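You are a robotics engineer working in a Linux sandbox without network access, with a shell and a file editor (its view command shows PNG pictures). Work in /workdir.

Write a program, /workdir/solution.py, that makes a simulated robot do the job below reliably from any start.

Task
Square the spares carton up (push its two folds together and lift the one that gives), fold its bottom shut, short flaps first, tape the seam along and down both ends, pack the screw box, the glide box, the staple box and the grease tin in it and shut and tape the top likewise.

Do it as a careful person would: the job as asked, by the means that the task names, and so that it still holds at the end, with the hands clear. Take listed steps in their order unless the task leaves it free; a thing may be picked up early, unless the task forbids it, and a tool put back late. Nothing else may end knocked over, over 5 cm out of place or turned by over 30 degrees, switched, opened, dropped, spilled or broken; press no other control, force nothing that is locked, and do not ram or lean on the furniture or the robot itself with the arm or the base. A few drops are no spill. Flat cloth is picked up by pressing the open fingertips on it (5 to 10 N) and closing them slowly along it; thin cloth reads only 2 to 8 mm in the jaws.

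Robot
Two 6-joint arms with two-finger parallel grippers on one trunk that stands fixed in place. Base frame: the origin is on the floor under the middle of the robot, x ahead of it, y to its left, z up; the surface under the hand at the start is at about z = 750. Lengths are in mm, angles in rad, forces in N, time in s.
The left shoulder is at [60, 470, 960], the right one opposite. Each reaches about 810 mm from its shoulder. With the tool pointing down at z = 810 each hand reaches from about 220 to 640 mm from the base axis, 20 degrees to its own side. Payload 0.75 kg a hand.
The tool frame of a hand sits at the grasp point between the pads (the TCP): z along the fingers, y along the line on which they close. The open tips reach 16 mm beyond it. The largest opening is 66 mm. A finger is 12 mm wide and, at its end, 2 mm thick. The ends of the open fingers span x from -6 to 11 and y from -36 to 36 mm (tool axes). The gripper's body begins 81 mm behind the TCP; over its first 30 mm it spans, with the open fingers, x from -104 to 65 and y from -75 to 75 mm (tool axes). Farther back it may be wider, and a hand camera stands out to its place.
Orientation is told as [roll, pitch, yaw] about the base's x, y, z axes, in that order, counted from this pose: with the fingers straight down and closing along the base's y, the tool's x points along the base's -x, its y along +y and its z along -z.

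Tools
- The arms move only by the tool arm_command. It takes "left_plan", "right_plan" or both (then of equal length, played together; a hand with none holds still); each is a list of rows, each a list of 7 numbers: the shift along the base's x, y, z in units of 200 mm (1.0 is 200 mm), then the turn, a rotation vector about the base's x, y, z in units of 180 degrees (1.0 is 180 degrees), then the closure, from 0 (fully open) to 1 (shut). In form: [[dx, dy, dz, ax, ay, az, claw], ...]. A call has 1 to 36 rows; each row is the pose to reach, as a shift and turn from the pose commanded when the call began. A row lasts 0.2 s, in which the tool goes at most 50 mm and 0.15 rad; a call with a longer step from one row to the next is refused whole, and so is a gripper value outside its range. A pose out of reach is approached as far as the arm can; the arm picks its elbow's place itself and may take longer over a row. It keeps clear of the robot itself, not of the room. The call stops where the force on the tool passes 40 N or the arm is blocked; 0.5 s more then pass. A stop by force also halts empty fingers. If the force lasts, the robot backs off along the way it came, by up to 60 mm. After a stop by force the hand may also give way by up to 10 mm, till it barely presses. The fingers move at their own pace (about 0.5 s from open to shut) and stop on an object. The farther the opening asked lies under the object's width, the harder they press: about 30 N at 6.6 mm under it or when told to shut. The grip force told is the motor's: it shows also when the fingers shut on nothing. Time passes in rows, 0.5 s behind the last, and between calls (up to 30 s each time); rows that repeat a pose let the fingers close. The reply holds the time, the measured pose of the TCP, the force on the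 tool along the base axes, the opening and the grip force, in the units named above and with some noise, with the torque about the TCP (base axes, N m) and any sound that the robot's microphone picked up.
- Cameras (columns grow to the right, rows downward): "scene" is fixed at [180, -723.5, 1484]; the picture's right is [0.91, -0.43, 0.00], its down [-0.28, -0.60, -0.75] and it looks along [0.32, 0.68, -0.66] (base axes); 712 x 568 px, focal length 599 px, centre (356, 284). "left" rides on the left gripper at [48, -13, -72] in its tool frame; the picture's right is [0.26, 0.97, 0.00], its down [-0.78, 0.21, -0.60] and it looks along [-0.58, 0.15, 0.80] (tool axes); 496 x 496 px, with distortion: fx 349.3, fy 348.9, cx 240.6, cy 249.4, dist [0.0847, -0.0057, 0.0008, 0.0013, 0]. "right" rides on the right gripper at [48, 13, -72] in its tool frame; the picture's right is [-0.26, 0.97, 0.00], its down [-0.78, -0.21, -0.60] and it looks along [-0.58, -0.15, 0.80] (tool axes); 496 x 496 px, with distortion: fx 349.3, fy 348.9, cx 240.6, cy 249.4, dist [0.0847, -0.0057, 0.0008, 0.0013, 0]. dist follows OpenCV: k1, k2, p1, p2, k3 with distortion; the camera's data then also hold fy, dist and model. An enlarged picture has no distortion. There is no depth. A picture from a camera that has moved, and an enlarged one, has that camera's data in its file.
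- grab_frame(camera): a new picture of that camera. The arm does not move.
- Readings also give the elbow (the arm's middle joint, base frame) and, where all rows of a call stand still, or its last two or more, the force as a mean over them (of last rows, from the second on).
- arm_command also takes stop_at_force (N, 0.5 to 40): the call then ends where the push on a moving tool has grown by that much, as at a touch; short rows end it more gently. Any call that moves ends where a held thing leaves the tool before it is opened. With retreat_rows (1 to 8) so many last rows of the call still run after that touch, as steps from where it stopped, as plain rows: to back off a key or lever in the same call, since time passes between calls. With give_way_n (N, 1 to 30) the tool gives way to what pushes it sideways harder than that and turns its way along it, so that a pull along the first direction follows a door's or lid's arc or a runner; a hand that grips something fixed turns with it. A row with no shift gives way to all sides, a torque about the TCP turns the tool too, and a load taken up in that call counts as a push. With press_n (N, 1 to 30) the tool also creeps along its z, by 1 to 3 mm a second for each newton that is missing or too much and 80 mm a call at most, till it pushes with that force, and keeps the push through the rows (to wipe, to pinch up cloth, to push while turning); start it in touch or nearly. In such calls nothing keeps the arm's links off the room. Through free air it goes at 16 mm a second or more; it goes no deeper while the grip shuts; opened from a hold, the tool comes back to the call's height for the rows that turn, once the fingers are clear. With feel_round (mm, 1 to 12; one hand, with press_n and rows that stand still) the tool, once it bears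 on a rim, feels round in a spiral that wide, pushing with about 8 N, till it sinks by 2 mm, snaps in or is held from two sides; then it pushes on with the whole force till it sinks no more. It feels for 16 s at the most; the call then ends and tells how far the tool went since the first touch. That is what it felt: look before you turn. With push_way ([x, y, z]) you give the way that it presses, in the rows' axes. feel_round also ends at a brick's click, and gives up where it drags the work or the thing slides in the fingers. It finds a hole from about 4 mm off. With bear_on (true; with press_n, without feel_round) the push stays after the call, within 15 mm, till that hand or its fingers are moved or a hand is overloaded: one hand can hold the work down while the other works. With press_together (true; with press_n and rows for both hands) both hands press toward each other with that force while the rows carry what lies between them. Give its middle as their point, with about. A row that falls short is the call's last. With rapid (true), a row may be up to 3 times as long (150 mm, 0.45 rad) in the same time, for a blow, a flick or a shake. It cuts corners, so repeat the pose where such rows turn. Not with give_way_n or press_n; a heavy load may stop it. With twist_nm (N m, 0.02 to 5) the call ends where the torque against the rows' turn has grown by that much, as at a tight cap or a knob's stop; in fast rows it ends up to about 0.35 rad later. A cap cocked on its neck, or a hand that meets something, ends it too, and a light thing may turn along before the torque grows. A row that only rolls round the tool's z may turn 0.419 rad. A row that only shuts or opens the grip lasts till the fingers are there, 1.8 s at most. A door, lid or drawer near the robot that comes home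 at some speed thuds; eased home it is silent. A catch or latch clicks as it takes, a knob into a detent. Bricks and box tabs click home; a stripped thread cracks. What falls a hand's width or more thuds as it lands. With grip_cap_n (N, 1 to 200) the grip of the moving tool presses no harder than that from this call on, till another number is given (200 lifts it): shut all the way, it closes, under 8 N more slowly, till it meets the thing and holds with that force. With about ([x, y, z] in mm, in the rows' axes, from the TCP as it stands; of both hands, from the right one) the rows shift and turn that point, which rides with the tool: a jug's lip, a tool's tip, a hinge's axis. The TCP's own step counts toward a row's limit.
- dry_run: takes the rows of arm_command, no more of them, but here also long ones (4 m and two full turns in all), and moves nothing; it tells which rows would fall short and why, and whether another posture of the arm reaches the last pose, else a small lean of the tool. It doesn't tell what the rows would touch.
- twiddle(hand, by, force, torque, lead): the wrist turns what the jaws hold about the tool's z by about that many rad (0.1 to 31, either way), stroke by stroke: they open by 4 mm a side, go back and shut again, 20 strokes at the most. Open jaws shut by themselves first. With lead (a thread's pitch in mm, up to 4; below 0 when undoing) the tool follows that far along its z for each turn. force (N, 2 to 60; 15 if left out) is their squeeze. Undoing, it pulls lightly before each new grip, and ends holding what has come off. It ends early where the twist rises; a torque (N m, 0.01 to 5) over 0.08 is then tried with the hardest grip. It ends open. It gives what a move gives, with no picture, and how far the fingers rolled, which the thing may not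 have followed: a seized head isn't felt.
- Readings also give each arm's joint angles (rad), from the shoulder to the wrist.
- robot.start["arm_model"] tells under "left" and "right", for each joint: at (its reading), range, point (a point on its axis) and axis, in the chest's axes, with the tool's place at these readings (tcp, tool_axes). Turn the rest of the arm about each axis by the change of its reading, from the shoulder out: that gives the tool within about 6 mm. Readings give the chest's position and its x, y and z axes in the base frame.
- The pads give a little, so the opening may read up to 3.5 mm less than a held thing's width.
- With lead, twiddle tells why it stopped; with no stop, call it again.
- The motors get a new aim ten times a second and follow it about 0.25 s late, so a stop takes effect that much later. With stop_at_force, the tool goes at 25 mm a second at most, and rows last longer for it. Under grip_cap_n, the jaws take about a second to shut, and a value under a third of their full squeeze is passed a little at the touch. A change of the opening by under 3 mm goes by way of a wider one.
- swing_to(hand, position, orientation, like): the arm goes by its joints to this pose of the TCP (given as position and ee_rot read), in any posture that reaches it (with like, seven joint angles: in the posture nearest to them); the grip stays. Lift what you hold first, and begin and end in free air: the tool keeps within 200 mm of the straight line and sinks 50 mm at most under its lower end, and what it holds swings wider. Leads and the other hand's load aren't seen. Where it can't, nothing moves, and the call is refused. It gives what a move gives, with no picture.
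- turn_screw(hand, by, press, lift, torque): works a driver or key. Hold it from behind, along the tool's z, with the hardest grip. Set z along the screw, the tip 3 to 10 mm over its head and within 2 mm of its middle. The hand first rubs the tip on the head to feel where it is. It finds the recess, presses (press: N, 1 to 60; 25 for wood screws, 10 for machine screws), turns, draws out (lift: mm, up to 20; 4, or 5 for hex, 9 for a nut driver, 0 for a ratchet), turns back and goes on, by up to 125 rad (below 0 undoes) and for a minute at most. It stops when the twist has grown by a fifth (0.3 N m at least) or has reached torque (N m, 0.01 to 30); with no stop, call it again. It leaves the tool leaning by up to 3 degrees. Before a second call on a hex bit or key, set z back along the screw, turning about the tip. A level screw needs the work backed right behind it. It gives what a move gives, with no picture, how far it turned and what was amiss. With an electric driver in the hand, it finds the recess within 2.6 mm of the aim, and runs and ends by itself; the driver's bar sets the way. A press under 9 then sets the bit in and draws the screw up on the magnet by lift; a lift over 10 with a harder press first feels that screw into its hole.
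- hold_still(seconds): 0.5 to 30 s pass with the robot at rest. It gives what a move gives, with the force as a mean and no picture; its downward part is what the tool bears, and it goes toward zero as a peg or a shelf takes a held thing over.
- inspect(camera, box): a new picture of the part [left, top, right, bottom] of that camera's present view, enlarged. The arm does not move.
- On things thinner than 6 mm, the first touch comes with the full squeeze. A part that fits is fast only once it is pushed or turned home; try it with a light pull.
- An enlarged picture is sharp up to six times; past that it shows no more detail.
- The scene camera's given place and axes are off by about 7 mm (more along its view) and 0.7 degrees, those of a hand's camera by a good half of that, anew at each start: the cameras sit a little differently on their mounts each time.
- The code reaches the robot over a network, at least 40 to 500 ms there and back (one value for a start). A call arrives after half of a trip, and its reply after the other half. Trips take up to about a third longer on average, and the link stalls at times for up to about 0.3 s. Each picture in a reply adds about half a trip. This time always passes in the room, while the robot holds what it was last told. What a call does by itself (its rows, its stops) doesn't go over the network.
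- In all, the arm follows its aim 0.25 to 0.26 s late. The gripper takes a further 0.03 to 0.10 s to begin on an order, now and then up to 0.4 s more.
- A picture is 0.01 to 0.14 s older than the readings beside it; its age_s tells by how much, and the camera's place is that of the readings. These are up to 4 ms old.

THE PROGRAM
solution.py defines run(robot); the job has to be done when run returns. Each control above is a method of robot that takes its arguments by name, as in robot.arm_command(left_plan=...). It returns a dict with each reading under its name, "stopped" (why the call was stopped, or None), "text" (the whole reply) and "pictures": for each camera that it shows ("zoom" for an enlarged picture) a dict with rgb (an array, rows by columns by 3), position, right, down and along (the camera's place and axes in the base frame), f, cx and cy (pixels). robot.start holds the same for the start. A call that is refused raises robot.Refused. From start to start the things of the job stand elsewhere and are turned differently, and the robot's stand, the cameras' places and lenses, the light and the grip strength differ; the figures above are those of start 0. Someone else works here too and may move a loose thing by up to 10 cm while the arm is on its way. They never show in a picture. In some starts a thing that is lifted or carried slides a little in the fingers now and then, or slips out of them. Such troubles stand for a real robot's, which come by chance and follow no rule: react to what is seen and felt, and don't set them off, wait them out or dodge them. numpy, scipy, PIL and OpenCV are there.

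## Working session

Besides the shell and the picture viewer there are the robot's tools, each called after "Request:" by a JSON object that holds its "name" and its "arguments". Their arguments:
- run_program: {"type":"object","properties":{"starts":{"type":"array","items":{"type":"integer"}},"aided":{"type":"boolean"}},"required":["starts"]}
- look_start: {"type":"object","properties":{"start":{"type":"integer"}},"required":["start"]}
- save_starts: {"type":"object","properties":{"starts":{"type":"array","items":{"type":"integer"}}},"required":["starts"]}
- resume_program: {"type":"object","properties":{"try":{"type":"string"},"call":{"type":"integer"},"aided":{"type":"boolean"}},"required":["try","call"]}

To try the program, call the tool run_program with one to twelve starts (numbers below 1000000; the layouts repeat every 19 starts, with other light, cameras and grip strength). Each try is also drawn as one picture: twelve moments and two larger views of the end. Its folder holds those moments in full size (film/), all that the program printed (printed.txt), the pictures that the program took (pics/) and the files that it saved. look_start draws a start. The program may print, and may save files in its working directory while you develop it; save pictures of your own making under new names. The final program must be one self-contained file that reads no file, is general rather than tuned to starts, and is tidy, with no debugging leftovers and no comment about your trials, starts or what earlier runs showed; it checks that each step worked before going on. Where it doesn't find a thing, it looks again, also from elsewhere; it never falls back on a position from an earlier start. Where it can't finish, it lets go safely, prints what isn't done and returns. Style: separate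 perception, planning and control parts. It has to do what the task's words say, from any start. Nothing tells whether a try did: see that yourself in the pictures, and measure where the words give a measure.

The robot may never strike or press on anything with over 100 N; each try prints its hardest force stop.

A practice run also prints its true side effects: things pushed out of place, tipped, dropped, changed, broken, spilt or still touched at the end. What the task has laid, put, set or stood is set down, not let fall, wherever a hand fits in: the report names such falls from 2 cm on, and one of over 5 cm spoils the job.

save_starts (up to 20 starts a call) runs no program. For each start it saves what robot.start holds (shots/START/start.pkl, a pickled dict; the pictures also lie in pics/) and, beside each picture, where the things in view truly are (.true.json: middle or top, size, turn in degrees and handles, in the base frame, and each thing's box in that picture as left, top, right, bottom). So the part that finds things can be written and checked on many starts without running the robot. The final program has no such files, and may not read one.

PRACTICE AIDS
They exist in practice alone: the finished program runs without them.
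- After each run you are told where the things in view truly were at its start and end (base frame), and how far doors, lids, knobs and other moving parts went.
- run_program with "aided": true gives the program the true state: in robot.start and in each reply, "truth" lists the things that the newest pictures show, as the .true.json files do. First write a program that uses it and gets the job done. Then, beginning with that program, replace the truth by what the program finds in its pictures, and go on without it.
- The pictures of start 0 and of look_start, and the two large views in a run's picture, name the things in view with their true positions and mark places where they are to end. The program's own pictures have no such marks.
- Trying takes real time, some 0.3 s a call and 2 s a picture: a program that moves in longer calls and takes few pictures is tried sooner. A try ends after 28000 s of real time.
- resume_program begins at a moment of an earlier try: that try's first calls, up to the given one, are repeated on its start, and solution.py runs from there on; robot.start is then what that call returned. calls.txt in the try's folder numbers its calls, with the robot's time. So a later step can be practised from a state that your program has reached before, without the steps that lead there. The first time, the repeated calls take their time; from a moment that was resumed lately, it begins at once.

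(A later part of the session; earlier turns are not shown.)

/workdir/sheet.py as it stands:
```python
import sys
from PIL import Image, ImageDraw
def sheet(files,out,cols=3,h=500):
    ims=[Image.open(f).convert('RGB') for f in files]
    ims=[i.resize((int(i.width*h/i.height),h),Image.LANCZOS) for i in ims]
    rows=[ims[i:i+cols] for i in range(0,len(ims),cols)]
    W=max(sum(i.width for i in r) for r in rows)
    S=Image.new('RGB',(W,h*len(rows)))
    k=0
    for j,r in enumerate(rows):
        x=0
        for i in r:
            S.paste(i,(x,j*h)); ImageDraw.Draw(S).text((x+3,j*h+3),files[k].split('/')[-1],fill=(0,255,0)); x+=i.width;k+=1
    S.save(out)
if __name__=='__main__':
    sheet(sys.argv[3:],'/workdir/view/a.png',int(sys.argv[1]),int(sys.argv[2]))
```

```bash
cd /workdir && ls dev && cat dev/core.py dev/kin.py dev/dbg.py
```

```text
box.py
core.py
dbg.py
e1.py
e10.py
e11.py
e12.py
e2.py
e3.py
e4.py
e5.py
e6.py
e7.py
e8.py
e9.py
gunlib.py
kin.py
sq.py
import math
import numpy as np
import cv2
from scipy.spatial.transform import Rotation

X, Y, Z = np.eye(3)
TABLE = 750.0
TOOL_DOWN = np.diag([-1.0, 1.0, -1.0])
SIDES = ('left', 'right')


def vec(*a):
    return np.array(a, float)


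def unit(v):
    return np.asarray(v, float) / np.linalg.norm(v)


def turn(axis, degrees):
    return Rotation.from_rotvec(unit(axis) * math.radians(degrees)).as_matrix()


def rotvec(R):
    return Rotation.from_matrix(R).as_rotvec()


def aim(z, y):
    """Tool axes with the fingers along z that close as nearly along y as they can."""
    z = unit(z)
    x = unit(np.cross(y, z))
    return np.column_stack([x, np.cross(z, x), z])


class Pose:
    def __init__(self, p=(0, 0, 0), R=np.eye(3)):
        self.p, self.R = np.array(p, float), np.array(R, float)

    def __matmul__(self, other):
        if isinstance(other, Pose):
            return Pose(self.p + self.R @ other.p, self.R @ other.R)
        return np.asarray(other, float) @ self.R.T + self.p

    def __add__(self, shift):
        return Pose(self.p + shift, self.R)

    def __sub__(self, shift):
        return Pose(self.p - shift, self.R)

    def inv(self):
        return Pose(-self.R.T @ self.p, self.R.T)

    def turned(self, axis, degrees, about):
        Q = turn(axis, degrees)
        return Pose(about + Q @ (self.p - about), Q @ self.R)

    def toward(self, other, s):
        Q = Rotation.from_rotvec(s * rotvec(other.R @ self.R.T)).as_matrix()
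        return Pose(self.p + s * (other.p - self.p), Q @ self.R)

    def gap(self, other):
        return np.linalg.norm(other.p - self.p), np.linalg.norm(rotvec(other.R @ self.R.T))


def tips_at(point, R):
    """The tool pose that has the middle of the fingertips at this point."""
    return Pose(np.asarray(point, float) - 16 * R[:, 2], R)


class Arms:
    """Keeps the commanded poses and turns way points into rows."""

    def __init__(self, robot):
        self.robot = robot
        self.last = robot.start
        self.cmd = {s: self.pose(s) for s in SIDES}
        self.claw = {s: 0.0 if self.last[s + '_opening'] > 60 else 1.0 for s in SIDES}

    def pose(self, side):
        R = Rotation.from_euler('xyz', self.last[side + '_ee_rot']).as_matrix() @ TOOL_DOWN
        return Pose(self.last[side + '_position'], R)

    def opening(self, side):
        return self.last[side + '_opening']

    def force(self, side):
        return np.array(self.last.get(side + '_mean force', self.last[side + '_ft_force']))

    def joints(self, side):
        return np.array(self.last[side + '_joint angles'])

    def swing(self, side, pose, like=None):
        angles = Rotation.from_matrix(pose.R @ TOOL_DOWN).as_euler('xyz')
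        extra = {} if like is None else {'like': [float(q) for q in like]}
        self.last = self.robot.swing_to(hand=side, position=pose.p.tolist(), orientation=angles.tolist(), **extra)
        self.cmd[side] = self.pose(side) if self.last['stopped'] else pose
        return not self.last['stopped']

    def move(self, left=None, right=None, step=35.0, twist=0.12, claw=None, hold=0, **options):
        """Both hands pass their way points together. Returns False where the call was stopped."""
        ways = {s: [w] if isinstance(w, Pose) else list(w) for s, w in zip(SIDES, (left, right)) if w is not None}
        self.claw.update(claw or {})
        for s in claw or {}:
            ways.setdefault(s, [self.cmd[s]])
        count = max(len(w) for w in ways.values())
        ways = {s: [self.cmd[s]] + w + w[-1:] * (count - len(w)) for s, w in ways.items()}
        rows = {s: [] for s in ways}
        for i in range(count):
            gaps = [w[i].gap(w[i + 1]) for w in ways.values()]
            n = max(1, math.ceil(max(max(d / step, a / twist) for d, a in gaps)))
            for s, w in ways.items():
                rows[s] += [w[i].toward(w[i + 1], (k + 1) / n) for k in range(n)]
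        for r in rows.values():
            r += r[-1:] * hold
        total, at = len(next(iter(rows.values()))), 0
        while at < total:
            n = min(36, total - at)
            for s, r in rows.items():
                n = next((k for k in range(1, n) if self.cmd[s].gap(r[at + k])[1] > 2.9), n)
            plans = {s + '_plan': [self._row(s, q) for q in r[at:at + n]] for s, r in rows.items()}
            self.last = self.robot.arm_command(**plans, **options)
            at += n
            short = any('out of reach' in key for key in self.last)
            for s, r in rows.items():
                self.cmd[s] = self.pose(s) if self.last['stopped'] or short else r[at - 1]
            if self.last['stopped'] or short:
                return False
        return True

    def _row(self, side, pose):
        base = self.cmd[side]
        return [*((pose.p - base.p) / 200).tolist(), *(rotvec(pose.R @ base.R.T) / math.pi).tolist(), self.claw[side]]

    def go(self, side, way, **options):
        return self.move(**{side: way}, **options)

    def grip(self, side, closure, **options):
        return self.move(claw={side: closure}, **options)

    def settle(self, side, pose, tol=1.0, tries=4, axes=(1, 1, 1)):
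        """Leads the command past the joints' friction until the reading is at the pose."""
        for _ in range(tries):
            now = self.pose(side)
            miss, twist = (pose.p - now.p) * axes, rotvec(pose.R @ now.R.T)
            if np.linalg.norm(miss) < tol:
                break
            cmd = self.cmd[side]
            if not self.go(side, Pose(cmd.p + miss, Rotation.from_rotvec(0.7 * twist).as_matrix() @ cmd.R), step=8, hold=1):
                break


SHOULDER = {'left': vec(60, 470, 960), 'right': vec(60, -470, 960)}
UPPER_ARM, FOREARM, HAND = math.hypot(59.5, 300), 300.0, 199.7
JOINT_RANGE = np.array([[-3.05, 3.05], [-1.815, 1.22], [-9, 9], [0.035, 3.1], [-3.05, 3.05], [-1.83, 2.2], [-3.05, 3.05]])


def stretch(side, pose):
    return np.linalg.norm(pose.p - HAND * pose.R[:, 2] - SHOULDER[side])


def posture(side, pose, flipped=False):
    """The joint angles that give this pose with the elbow up, or None where it is out of reach."""
    w = pose.p - HAND * pose.R[:, 2] - SHOULDER[side]
    d = np.linalg.norm(w)
    if d >= UPPER_ARM + FOREARM:
        return None
    bearing, rise = math.atan2(w[1], w[0]), math.asin(w[2] / d)
    upper = rise + math.acos((UPPER_ARM ** 2 + d * d - FOREARM ** 2) / (2 * UPPER_ARM * d))
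    fore = math.acos((FOREARM ** 2 + d * d - UPPER_ARM ** 2) / (2 * FOREARM * d)) - rise
    lean = math.atan2(300, 59.5) - upper
    link = Rotation.from_euler('ZY', [bearing, fore]).as_matrix()
    W = link.T @ np.column_stack([pose.R[:, 2], pose.R[:, 1], -pose.R[:, 0]])
    s = -1 if flipped else 1
    roll, pitch = math.atan2(s * W[1, 0], -s * W[2, 0]), s * math.acos(np.clip(W[0, 0], -1, 1))
    spin = math.atan2(s * W[0, 1], s * W[0, 2])
    m = -1 if side == 'left' else 1
    return vec(m * bearing, lean, 0, fore - lean + math.pi / 2, m * roll, pitch, m * spin)


def leeway(q):
    """How far the nearest joint is from its stop, in rad."""
    return -9.0 if q is None else float(np.min(np.minimum(q - JOINT_RANGE[:, 0], JOINT_RANGE[:, 1] - q)))


def forward(side, q):
    m = -1 if side == 'left' else 1
    base = Rotation.from_euler('ZY', [m * q[0], q[1]])
    fore = base * Rotation.from_euler('y', q[3] - math.pi / 2)
    L = (fore * Rotation.from_euler('XYX', [m * q[4], q[5], m * q[6]])).as_matrix()
    wrist = SHOULDER[side] + base.apply([59.5, 0, 300]) + fore.apply([FOREARM, 0, 0])
    return Pose(wrist + HAND * L[:, 0], np.column_stack([-L[:, 2], L[:, 1], L[:, 0]]))


def by_joints(side, start, end, n=12):
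    """Way points on a straight line whose turns are those of an even run of the joints."""
    a, b = posture(side, start), posture(side, end)
    return [Pose(start.p + s * (end.p - start.p), forward(side, a + s * (b - a)).R) for s in np.linspace(0, 1, n + 1)[1:]]

LOG = open('log.txt', 'w')
def log(*a):
    print(*a, file=LOG, flush=True)
def r1(v):
    return np.round(np.asarray(v, float), 1).tolist()
def r0(v):
    return ','.join('%d' % round(x) for x in v)
def note(A, tag, sides=SIDES):
    r = A.last
    s = '%s t=%.1f' % (tag, r['t'])
    for h in sides:
        m = A.pose(h)
        s += ' | %s p=%s e=%s a=%.1f F=%s o=%.1f/%.0f' % (h[0], r0(m.p), r0(m.p - A.cmd[h].p), np.degrees(m.gap(A.cmd[h])[1]), r0(A.force(h)), A.opening(h), r[h + '_finger_force'])
    ex = [l for l in r['text'].split('\n') if not l.startswith(('t:', 'left_', 'right_', 'chest', 'left joints', 'right joints', 'stops so'))]
    log(s, *[e[:150] if 'as much as was asked' not in e else 'TOUCH' for e in ex])
TRUTH = {}
def snap(A, tag='', cam='scene', box=None):
    r = A.robot.grab_frame(camera=cam) if box is None else A.robot.inspect(camera=cam, box=[int(b) for b in box])
    pic = r['pictures'][cam if box is None else 'zoom']
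    snap.n = getattr(snap, 'n', 0) + 1
    cv2.imwrite('v%02d_%s.jpg' % (snap.n, tag), pic['rgb'][:, :, ::-1], [1, 92])
    now = {t['name'].replace('spares carton ', ''): t for t in r.get('truth', [])}
    TRUTH.update(now)
    s = ' '.join('%s=%g' % (''.join(w[0] for w in n.split()), t['now']) for n, t in sorted(now.items()) if 'now' in t)
    for n in ('spares carton', 'red tape gun'):
        if n in now: s += ' | %s %s y%d t%s' % (n[-3:], r0(now[n]['centre']), now[n]['yaw'], now[n]['tilt'])
    log('  snap', snap.n, tag, s)
    return pic
def around(A, p, r, cam='scene'):
    c = A.robot.start['pictures'][cam] if cam in A.robot.start.get('pictures', {}) else around.cam
    d = np.array(p, float) - c['position']
    z = d @ c['along']
    u, v, k = c['cx'] + c['f'] * (d @ c['right']) / z, c['cy'] + c['f'] * (d @ c['down']) / z, c['f'] * r / z
    return [max(0, u - k), max(0, v - k * .8), min(712, u + k), min(568, v + k * .8)]
def begin(robot):
    A = Arms(robot)
    TRUTH.update({t['name'].replace('spares carton ', ''): t for t in robot.start.get('truth', [])})
    if 'scene' not in robot.start.get('pictures', {}):
        around.cam = snap(A, 'begin')
    return A
```

```bash
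cd /workdir && cat dev/gunlib.py dev/box.py dev/e12.py dev/sq.py dev/e8.py dev/e9.py dev/e11.py; cat b.sh v.sh
```

```text
def gun(p,n,d,phi):
    c,s=math.cos(math.radians(phi)),math.sin(math.radians(phi))
    Xg=-n*c+d*s; Yg=-n*s-d*c
    return Pose(p,np.column_stack([Xg,Yg,np.cross(Xg,Yg)]))
GA=Pose((-190,33,-6),turn(Y,-35)@TOOL_DOWN)
GP=Pose((-190,33,-6),turn(Y,-31)@TOOL_DOWN)
def frame():
    c = TRUTH['spares carton']
    return Pose([c['centre'][0], c['centre'][1], TABLE], turn(Z, c['yaw']))
def gunlog(A):
    g = TRUTH['red tape gun']; G = A.pose('right') @ GA.inv()
    log('   gun centre', r0(G.inv() @ vec(*g['centre']) - vec(-141.5, 50.5, 0)), 'handle', r0(G.inv() @ vec(*g['handles'][0]) - vec(-234.5, 33, 0)), {k: v for k, v in g.items() if k not in ('name', 'centre', 'handles', 'size', 'box', 'foot_top_z')}, 'M', r1(A.last['right_moment']))
def pick_gun(A, G):
    P = G @ GP
    A.go('right', [P + 120 * Z, P + 50 * Z], hold=1); A.settle('right', P + 50 * Z)
    A.go('right', A.cmd['right'] - 50 * Z, step=12, hold=1); A.settle('right', P, 2)
    A.grip('right', 1, hold=4); note(A, 'grip', ['right'])
    A.go('right', P + 80 * Z, step=12, hold=1); note(A, 'up', ['right'])
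def box_frame():
    """x along the seam to the right, y to the far side, z up; origin at the middle of the walls."""
    c = TRUTH['spares carton']; a = turn(Z, c['yaw']) @ X
    w = turn(Z, c['yaw'] + TRUTH['left wall']['now'] * (1 if c['centre'][0] < TRUTH['left wall']['centre'][0] else -1)) @ X
    p = vec(*c['centre']) + 76.75 * w
    return Pose(p, np.column_stack([a * -np.sign(a[1]), w * np.sign(w[0]), Z]))
def finger(K, side, at, lean, across=False):
    a, w = K.R[:, 0] * (1 if side == 'left' else -1), K.R[:, 1]
    z = a * math.sin(math.radians(lean)) - Z * math.cos(math.radians(lean))
    return tips_at(K @ vec(*at), aim(z, np.cross(a, Z) if across else -K.R[:, 0]))
def run(robot):
    A = begin(robot); A.claw = {'left': 1, 'right': 1}
    K = box_frame()
    box = around(A, K.p + vec(0, 0, 50), 240)
    def go(ws, **o):
        A.move([w[0] for w in ws], [w[1] for w in ws], **o)
        log('  ', [r1(K.inv() @ (A.pose(s) @ vec(0, 0, 16))) for s in SIDES])
    G = lambda w, z, a=4, da=0: [finger(K, s, (a * m + da * (m > 0), w * m, z), 48, True) for s, m in zip(SIDES, (-1, 1))]
    arc = lambda b, r=62: G(77 - r * math.sin(math.radians(b)), 50 + r * math.cos(math.radians(b)), 4, -14 * min(1, max(0, b / 30)) * (1 if b < 80 else .5))
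    l, r = G(105, 175, 45)
    A.move(A.cmd['left'] + 60 * Z, A.cmd['right'] + 60 * Z)
    A.move(by_joints('left', A.cmd['left'], l), by_joints('right', A.cmd['right'], r))
    go([arc(-22)], hold=1)
    for b in (20, 50, 80, 108):
        go([arc(b - 15), arc(b)], step=8, hold=1); note(A, 'in'); snap(A, 'xin', box=box)
    go([G(30, 125, 20)], step=20, hold=3); snap(A, 'xup', box=box)
    A.go('right', A.cmd['right'] + vec(0, -150, 50))
    K = box_frame(); log(r1(K.p), r1(K.R))
    if TRUTH['front bottom flap']['now'] < 35: return
    A.go('left', finger(K, 'left', (-30, 0, 130), 48, True), claw={'left': 0}, hold=2)
    A.go('left', finger(K, 'left', (-30, 0, 28), 48, True), step=12, hold=2); note(A, 'hold'); snap(A, 'xhold', box=box); log(r1(K.inv() @ (A.pose('left') @ vec(0, 0, 16))))
    A.go('right', by_joints('right', A.cmd['right'], Pose((380, -500, 1000), TOOL_DOWN)), claw={'right': 0})
    pick_gun(A, Pose((600.5, -580.5, 779))); snap(A, 'gun'); gunlog(A)
def clasp(K, side, gap, psi, lam=40, flip=1):
    """K: x along the carton (to the right), z up at psi=0."""
    a = K.R[:, 0] * (1 if side == 'left' else -1)
    e = K.R @ vec(0, math.sin(math.radians(psi)), math.cos(math.radians(psi)))
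    z = a * math.cos(math.radians(lam)) - e * math.sin(math.radians(lam))
    R = aim(z, np.cross(e, a) * flip)
    return tips_at(K.p - a * gap, R)
def square(A):
    C = frame()
    u, v = C.R[:, 0], C.R[:, 1]
    box = around(A, C @ vec(20, 0, 60), 290)
    eL, eR = vec(3, -2, 16), vec(3, -33, 16)
    def L(a, z, t=30):
        Q = turn(v, -t) @ aim(-Z, -u); return Pose(C @ vec(a, 0, z) - Q @ eL, Q)
    def R(a, z, t=18):
        Q = turn(v, t) @ aim(-Z, -u); return Pose(C @ vec(a, 0, z) - Q @ eR, Q)
    tip = lambda: np.array([C.inv() @ (A.pose('left') @ eL), C.inv() @ (A.pose('right') @ eR)])
    A.move([L(-124, 150), L(-124, 30)], [R(274, 150), R(274, 30)], hold=1, claw={'left': 1})
    A.move(L(-124, -12), R(274, -12), step=8, hold=2)
    zl, zr = tip()[:, 2]; log('floor', r1(tip())); zl -= 2; z0 = vec(0, 0, 1) * [[zl], [zr]]
    hl, hr = 4, 9.3
    A.move(L(-124, 14), R(274, 20), step=10)
    for a, b in ((-114, 264), (-109, 259)):
        for k in range(3):
            l, r = tip(); dl, dr = C.R @ (vec(a, 0, zl + hl) - l), C.R @ (vec(b, 0, zr + hr) - r)
            if max(abs(dl[2]), abs(dr[2])) < .7 and max(abs(dl[1]), abs(dr[1])) < 2: break
            A.move(A.cmd['left'] + dl, A.cmd['right'] + dr, step=5, hold=1)
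    log(r1(tip() - z0))
    A.move(A.cmd['left'] + 38 * u - 18 * v, A.cmd['right'] - 44 * u - 6 * v, step=4, hold=1); note(A, 'push'); log(r1(tip() - z0))
    A.go('right', A.cmd['right'] + 60 * Z - 4 * u, step=4, hold=2); snap(A, 'lift', box=box); log(r1(tip() - z0))
    if TRUTH['left wall']['now'] < 6: return
    def corner(d, push, rise, lean=18):
        t = math.radians(d); return R(112 + 150 * math.cos(t) - push, zr + 150 * math.sin(t) + rise, lean)
    ds = np.linspace(35, 75, 5)
    A.move([L(-102, zl + 3, 30 + (d - 35) / 8) for d in ds], [corner(d, 8, 7 - (d - 35) / 8, 18 - (d - 35) / 5) for d in ds], step=10, hold=1); note(A, '75'); snap(A, '75', box=box); log(r1(tip() - z0))
    A.go('right', corner(78, 8, -16, 9), step=10, hold=1); note(A, 'press'); log(r1(tip() - z0))
    A.go('left', [L(-130, 40, 35), L(-260, 230, 35)]); snap(A, 'loff', box=box)
    for top in (110, 135):
        A.go('right', [corner(d, 4, -16 + max(0, d - 110) * .2, 9) for d in np.linspace(top - 25, top, 4)], step=10, hold=2); note(A, str(top), ['right']); snap(A, str(top), box=box); log(r1(tip() - z0))
    A.go('right', [corner(d, 0, 10 + (135 - d), 9) for d in np.linspace(135, 90, 5)], step=12, hold=4); snap(A, 'rel', box=box)
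    return True
def both(A, L, R, tol=1.5, tries=3):
    for _ in range(tries):
        ms = {s: p.p - A.pose(s).p for s, p in zip(SIDES, (L, R))}
        if max(np.linalg.norm(m) for m in ms.values()) < tol: break
        A.move(A.cmd['left'] + ms['left'], A.cmd['right'] + ms['right'], step=8, hold=1)
def stand(A):
    C = frame(); u, v = C.R[:, 0], C.R[:, 1]
    K = Pose(C @ vec(75 * math.cos(math.radians(TRUTH['left wall']['now'])), 0, 80), C.R)
    box = around(A, K.p + vec(0, 0, 50), 260)
    P = lambda K, g, psi: [clasp(K, s, g, psi, 35, -1) for s in SIDES]
    l, r = P(K, 165, -45)
    A.move(by_joints('left', A.cmd['left'], l + 130 * Z) + [l], by_joints('right', A.cmd['right'], r + 130 * Z) + [r], hold=1, claw={'left': 0, 'right': 0}); note(A, 'pre')
    both(A, l, r); snap(A, 'pre', box=box)
    ol, orr = A.cmd['left'].p - l.p, A.cmd['right'].p - r.p
    def go(*ks, **o):
        w = [P(*k) for k in ks]
        A.move([a + ol for a, b in w], [b + orr for a, b in w], **o)
        log('  ', [r1(ks[-1][0].inv() @ (A.pose(s) @ vec(0, 0, 16))) for s in SIDES])
    go((K, 97, -45), step=10, hold=1); note(A, 'sq'); snap(A, 'sq', box=box)
    ol[2] = orr[2] = 0
    M = Pose((390, -110, 925), C.R)
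    go((K + 50 * Z, 97, -45), step=15, hold=1); note(A, 'lift'); snap(A, 'lift', box=box)
    go(*[((K + 50 * Z).toward(M, min(1, 2 * s)), 97, -45 + 90 * s) for s in np.linspace(0, 1, 13)[1:]], hold=1); note(A, 'turned'); snap(A, 'turned', box=box)
    go((M - 58 * Z, 97, 45), step=10, hold=1); note(A, 'down'); snap(A, 'down', box=box)
    go((M - 58 * Z, 150, 45), step=10, hold=4); note(A, 'off')
    A.move(A.cmd['left'] + vec(-60, 100, 100), A.cmd['right'] + vec(-60, -100, 100)); snap(A, 'end', box=box)
    log(TRUTH['spares carton'], TRUTH['inside'] if 'inside' in TRUTH else '')
def run(robot):
    A = begin(robot)
    if square(A): stand(A)
def both(A, L, R, tol=1.5, tries=3):
    for _ in range(tries):
        ms = {s: p.p - A.pose(s).p for s, p in zip(SIDES, (L, R))}
        if max(np.linalg.norm(m) for m in ms.values()) < tol: break
        A.move(A.cmd['left'] + ms['left'], A.cmd['right'] + ms['right'], step=8, hold=1)
def stand(A):
    C = frame(); u, v = C.R[:, 0], C.R[:, 1]
    K = Pose(C @ vec(75 * math.cos(math.radians(TRUTH['left wall']['now'])), 0, 80), C.R)
    box = around(A, K.p + vec(0, 0, 50), 240)
    P = lambda K, g, psi: [clasp(K, s, g, psi, 35, -1) for s in SIDES]
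    l, r = P(K, 165, -45)
    A.move(by_joints('left', A.cmd['left'], l + 130 * Z) + [l], by_joints('right', A.cmd['right'], r + 130 * Z) + [r], hold=1, claw={'left': 0, 'right': 0}); note(A, 'pre')
    def go(*ks, **o):
        w = [P(*k) for k in ks]
        A.move([a for a, b in w], [b for a, b in w], **o)
        log('  ', [r1(ks[-1][0].inv() @ (A.pose(s) @ vec(0, 0, 16))) for s in SIDES])
    go((K, 122, -45), step=10, hold=1); note(A, 'near'); snap(A, 'L', 'left'); snap(A, 'R', 'right')
    G = 108
    go((K, G, -45), step=10, hold=1); note(A, 'sq'); snap(A, 'L', 'left'); snap(A, 'R', 'right')
    M = Pose((390, -110, 925), C.R)
    go((K + 60 * Z, G, -45), step=15, hold=1); note(A, 'lift'); snap(A, 'lift', box=box)
    for k in range(3):
        go(*[((K + 60 * Z).toward(M, min(1, 2 * s)), G, -45 + 90 * s) for s in np.linspace(k / 3, (k + 1) / 3, 5)[1:]], hold=1); note(A, 'turned'); snap(A, 'turned', box=box)
    snap(A, 'L', 'left'); snap(A, 'R', 'right')
    go((M - 58 * Z, G, 45), step=10, hold=1); note(A, 'down'); snap(A, 'down', box=box)
    go((M - 58 * Z, 150, 45), step=10, hold=4); note(A, 'off')
    A.move(A.cmd['left'] + vec(-60, 100, 100), A.cmd['right'] + vec(-60, -100, 100)); snap(A, 'end', box=box)
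    log(TRUTH['spares carton'], TRUTH['inside'] if 'inside' in TRUTH else '')
def run(robot):
    A = begin(robot); A.claw['left'] = 1
    stand(A)
def run(robot):
    A = begin(robot)
    K = box_frame()
    box = around(A, K.p + vec(0, 0, 50), 240)
    F = lambda a, z, lean=18: [finger(K, s, (a * m, 0, z), lean) for s, m in zip(SIDES, (-1, 1))]
    def go(ws, **o):
        A.move([w[0] for w in ws], [w[1] for w in ws], **o)
    def wait(s):
        for k in range(s // 30): A.last = robot.hold_still(seconds=30)
    l, r = F(150, 130)
    A.move(by_joints('left', A.cmd['left'], l), by_joints('right', A.cmd['right'], r), claw={'left': 1, 'right': 1})
    go([F(140, 90), F(65, 88)], step=14)
    up = lambda: (go([F(75, 110)], step=25, hold=1), snap(A, 'up', box=box))
    for k in range(3):
        go([F(72, 9)], step=20); wait(30); snap(A, 'held', box=box); up()
    go([F(80, 40, 5), F(84, 8, 0), F(106, 2, 0)], step=12, hold=10); snap(A, 'deep', box=box); go([F(84, 20, 0)]); up()
    K = box_frame()
    G = lambda w, z, a=4: [finger(K, s, (a * m, w * m, z), 48, True) for s, m in zip(SIDES, (-1, 1))]
    l, r = G(105, 175, 45)
    go([F(75, 170)])
    A.move(by_joints('left', A.cmd['left'], l), by_joints('right', A.cmd['right'], r))
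    go([G(100, 100)], hold=1)
    for w, z in ((65, 100), (30, 92), (30, 38)):
        go([G(w, z)], step=8, hold=1); note(A, 'in'); snap(A, 'xin', box=box)
    if TRUTH['front bottom flap']['now'] < 30: return
    for s in (0, 60, 60):
        go([G(30, 38, 20)], step=12); wait(s); snap(A, 'held', box=box)
        go([G(35, 115, 20)], step=20, hold=3); snap(A, 'xup', box=box)
#!/bin/bash
cd /workdir; cat dev/core.py dev/kin.py dev/dbg.py "$@" > solution.py; python3 -m py_compile solution.py
#!/bin/bash
# v.sh cols height [glob] : log and sheet of the last run
cd /workdir; d=${D:-$(ls -d runs/* | tail -1)}; echo $d; cat $d/log.txt | cut -c1-${W:-330}; tail -n 8 $d/printed.txt | cut -c1-300
rm -f view/a.png; f=$(ls $d/${3:-v*}.jpg 2>/dev/null); [ -n "$f" ] && python3 sheet.py ${1:-4} ${2:-380} $f; date
```

Request:
{"name": "resume_program", "arguments": {"try": "032_start16", "call": 69, "aided": true}}

```text
start 16: the program ran to its end; ended at 264 s after 27 calls; force stops 0; side effects: carton back bottom is still touched; carton front bottom is still touched; tape gun is still touched; picture: runs/033_start16/film.png
truly, at the start (base frame, mm): spares carton middle [421.0, -57.0, 752.0], turned -90.0 degrees; screw box middle [372.0, 225.0, 771.0], turned 2.0 degrees; spares carton inside top [379.0, -57.0, 828.0], turned -90.0 degrees; glide box middle [460.0, 333.0, 781.0], turned 2.0 degrees; staple box middle [464.0, 231.0, 768.0], turned 2.0 degrees; grease tin middle [368.0, 329.0, 774.0], turned 2.0 degrees; spares carton front bottom flap middle [335.0, -57.0, 752.0], turned to 0.0 degrees (shut 90.0, open 0.0); spares carton left bottom flap middle [338.0, -22.0, 758.0], turned to 0.0 degrees (shut 90.0, open 0.0); spares carton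 back bottom flap middle [335.0, -207.0, 761.0], turned to 0.0 degrees (shut 90.0, open 0.0); spares carton left wall middle [421.0, -22.0, 758.0], turned to 2.0 degrees (shut 90.0, open 0.0); spares carton back wall middle [421.0, -207.0, 761.0], turned to 178.0 degrees (shut 90.0, open 0.0); spares carton front top flap middle [507.0, -57.0, 752.0], turned to 0.0 degrees (shut 90.0, open 0.0); spares carton left top flap middle [503.0, -22.0, 758.0], turned to 0.0 degrees (shut 90.0, open 0.0); spares carton back top flap middle [508.0, -207.0, 761.0], turned to 0.0 degrees (shut 90.0, open 0.0); picking tray middle [416.0, 279.0, 757.0], turned 2.0 degrees; screw middle [636.0, 24.0, 821.0], turned -90.0 degrees
truly, at the end (base frame, mm): spares carton middle [289.0, -113.0, 874.0], turned -94.0 degrees; screw box middle [372.0, 225.0, 771.0], turned 2.0 degrees; glide box middle [460.0, 333.0, 781.0], turned 2.0 degrees; staple box middle [464.0, 231.0, 768.0], turned 2.0 degrees; grease tin middle [368.0, 329.0, 774.0], turned 2.0 degrees; spares carton left bottom flap middle [370.0, -46.0, 916.0], turned to 92.9 degrees (shut 90.0, open 0.0); spares carton front bottom flap middle [327.0, -115.0, 922.0], turned to 90.5 degrees (shut 90.0, open 0.0); spares carton back bottom flap middle [404.0, -123.0, 923.0], turned to 87.9 degrees (shut 90.0, open 0.0); red tape gun middle [442.0, -520.0, 853.0], turned 3.0 degrees; spares carton left wall middle [374.0, -8.0, 874.0], turned to 89.0 degrees (shut 90.0, open 0.0); spares carton back wall middle [442.0, -126.0, 874.0], turned to 91.0 degrees (shut 90.0, open 0.0); spares carton right bottom flap middle [361.0, -193.0, 917.0], turned to 92.1 degrees (shut 90.0, open 0.0); spares carton left top flap middle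 [374.0, -8.0, 792.0], turned to -0.0 degrees (shut 90.0, open 0.0); spares carton right wall middle [358.0, -231.0, 874.0], turned to 89.0 degrees (shut 90.0, open 0.0); spares carton front top flap middle [290.0, -113.0, 788.0], turned to 1.1 degrees (shut 90.0, open 0.0); spares carton back top flap middle [442.0, -126.0, 788.0], turned to 0.5 degrees (shut 90.0, open 0.0)
truly, parts that move: spares carton front bottom flap turns from 90 (shut) to 0 (open) degrees: 0 at the start, 0 to 90.5 on the way, 90.5 at the end; spares carton left bottom flap turns from 90 (shut) to 0 (open) degrees: 0 at the start, 0 to 157.6 on the way, 92.9 at the end; spares carton back bottom flap turns from 90 (shut) to 0 (open) degrees: 0 at the start, 0 to 90.4 on the way, 87.9 at the end; spares carton left wall turns from 90 (shut) to 0 (open) degrees: 2 at the start, 2 to 92.4 on the way, 89 at the end; spares carton back wall turns from 90 (shut) to 0 (open) degrees: 178 at the start, 87.6 to 178 on the way, 91 at the end; spares carton front top flap turns from 90 (shut) to 0 (open) degrees: 0 at the start, -1 to 6.1 on the way, 1.1 at the end; spares carton left top flap turns from 90 (shut) to 0 (open) degrees: 0 at the start, 0 to 0 on the way, -0 at the end; spares carton back top flap turns from 90 (shut) to 0 (open) degrees: 0 at the start, -0.5 to 2.1 on the way, 0.5 at the end
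```

```bash
cd /workdir && ./v.sh 4 380
```

```text
runs/033_start16
  snap 1 begin bbf=1.5 bw=92.4 fbf=0.1 ftf=0.7 lbf=93.1 ltf=-0 lw=87.6 rbf=92.3 rtf=-0 rw=87.6 | ton 290,-113,874 y-90 t90
   [[-15.7, -98.2, 109.2], [10.6, 102.2, 121.2]]
   [[-5.8, -72.3, 111.4], [12.8, 71.2, 111.8]]
in t=223.1 | l p=295,-99,996 e=-16,-1,3 a=1.6 F=-11,13,1 o=0.0/26 | r p=437,-140,997 e=14,-15,4 a=3.7 F=14,2,1 o=0.0/26
  snap 2 xin bbf=14 btf=0.4 bw=87.6 fbf=14.4 ftf=0.7 lbf=93 ltf=-0 lw=92.4 rbf=92.2 rw=92.4 | ton 289,-115,874 y-95 t90
   [[-2.6, -44.4, 99.1], [5.2, 45.4, 99.9]]
in t=226.2 | l p=322,-102,984 e=-15,-3,9 a=1.1 F=-9,11,4 o=0.0/26 | r p=411,-133,985 e=15,-13,11 a=3.7 F=13,1,5 o=0.0/26
  snap 3 xin bbf=36.3 btf=0.4 bw=87.6 fbf=37.6 ftf=0.7 lbf=93 ltf=-0 lw=92.4 rbf=92.2 rw=92.4 | ton 289,-115,874 y-95 t90
   [[2.4, -33.9, 74.5], [3.1, 22.1, 72.8]]
in t=229.2 | l p=333,-107,959 e=-18,-7,14 a=1.3 F=-6,3,8 o=0.0/26 | r p=388,-131,958 e=6,-5,12 a=2.5 F=10,3,4 o=0.0/26
  snap 4 xin bbf=70.8 btf=2.1 bw=87.6 fbf=69.1 ftf=-1 lbf=93 ltf=-0 lw=92.4 rbf=92.2 rw=92.4 | ton 291,-115,874 y-95 t90
   [[-2.0, -14.5, 57.3], [-1.0, 21.2, 51.1]]
in t=232.1 | l p=352,-102,942 e=3,-3,26 a=2.0 F=5,-7,14 o=0.0/26 | r p=388,-127,936 e=3,-1,20 a=2.0 F=1,-1,10 o=0.0/26
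  snap 5 xin bbf=90.4 btf=1 bw=87.6 fbf=90.4 ftf=0.1 lbf=93 ltf=-0 lw=92.4 rbf=92.2 rw=92.4 | ton 290,-115,874 y-95 t90
   [[-25.1, -30.9, 107.5], [24.3, 30.0, 125.3]]
  snap 6 xup bbf=47.9 btf=0.3 bw=91 fbf=48.9 ftf=1.3 lbf=92.9 ltf=-0 lw=89 rbf=92.1 rw=89 | ton 289,-113,874 y-94 t90
[365.5, -119.7, 874.0] [[-0.1, 1.0, 0.0], [-1.0, -0.1, 0.0], [0.0, 0.0, 1.0]]
hold t=242.7 | l p=373,-79,944 e=5,-1,31 a=2.5 F=3,-3,16 o=65.8/0 | r p=397,-301,1065 e=1,-2,5 a=2.2 F=1,1,-4 o=0.0/25
  snap 7 xhold bbf=87.5 btf=0.6 bw=91 fbf=90.5 ftf=1.1 lbf=92.9 ltf=-0 lw=89 rbf=92.1 rw=89 | ton 289,-113,874 y-94 t90
[-28.7, 4.9, 59.2]
grip t=260.6 | r p=411,-548,773 e=-4,-2,14 a=1.6 F=-4,0,3 o=22.0/33
up t=263.3 | r p=402,-545,855 e=-9,3,2 a=2.4 F=3,1,-11 o=21.4/33
  snap 8 gun bbf=87.9 btf=0.5 bw=91 fbf=90.5 ftf=1.1 lbf=92.9 ltf=-0 lw=89 rbf=92.1 rw=89 | ton 289,-113,874 y-94 t90 | gun 442,-520,853 y2 t6
   gun centre -7,6,-5 handle -7,5,-3 {'yaw': 2.0, 'tilt': 6} M [-0.3, 0.1, -0.2]
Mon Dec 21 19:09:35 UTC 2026
```

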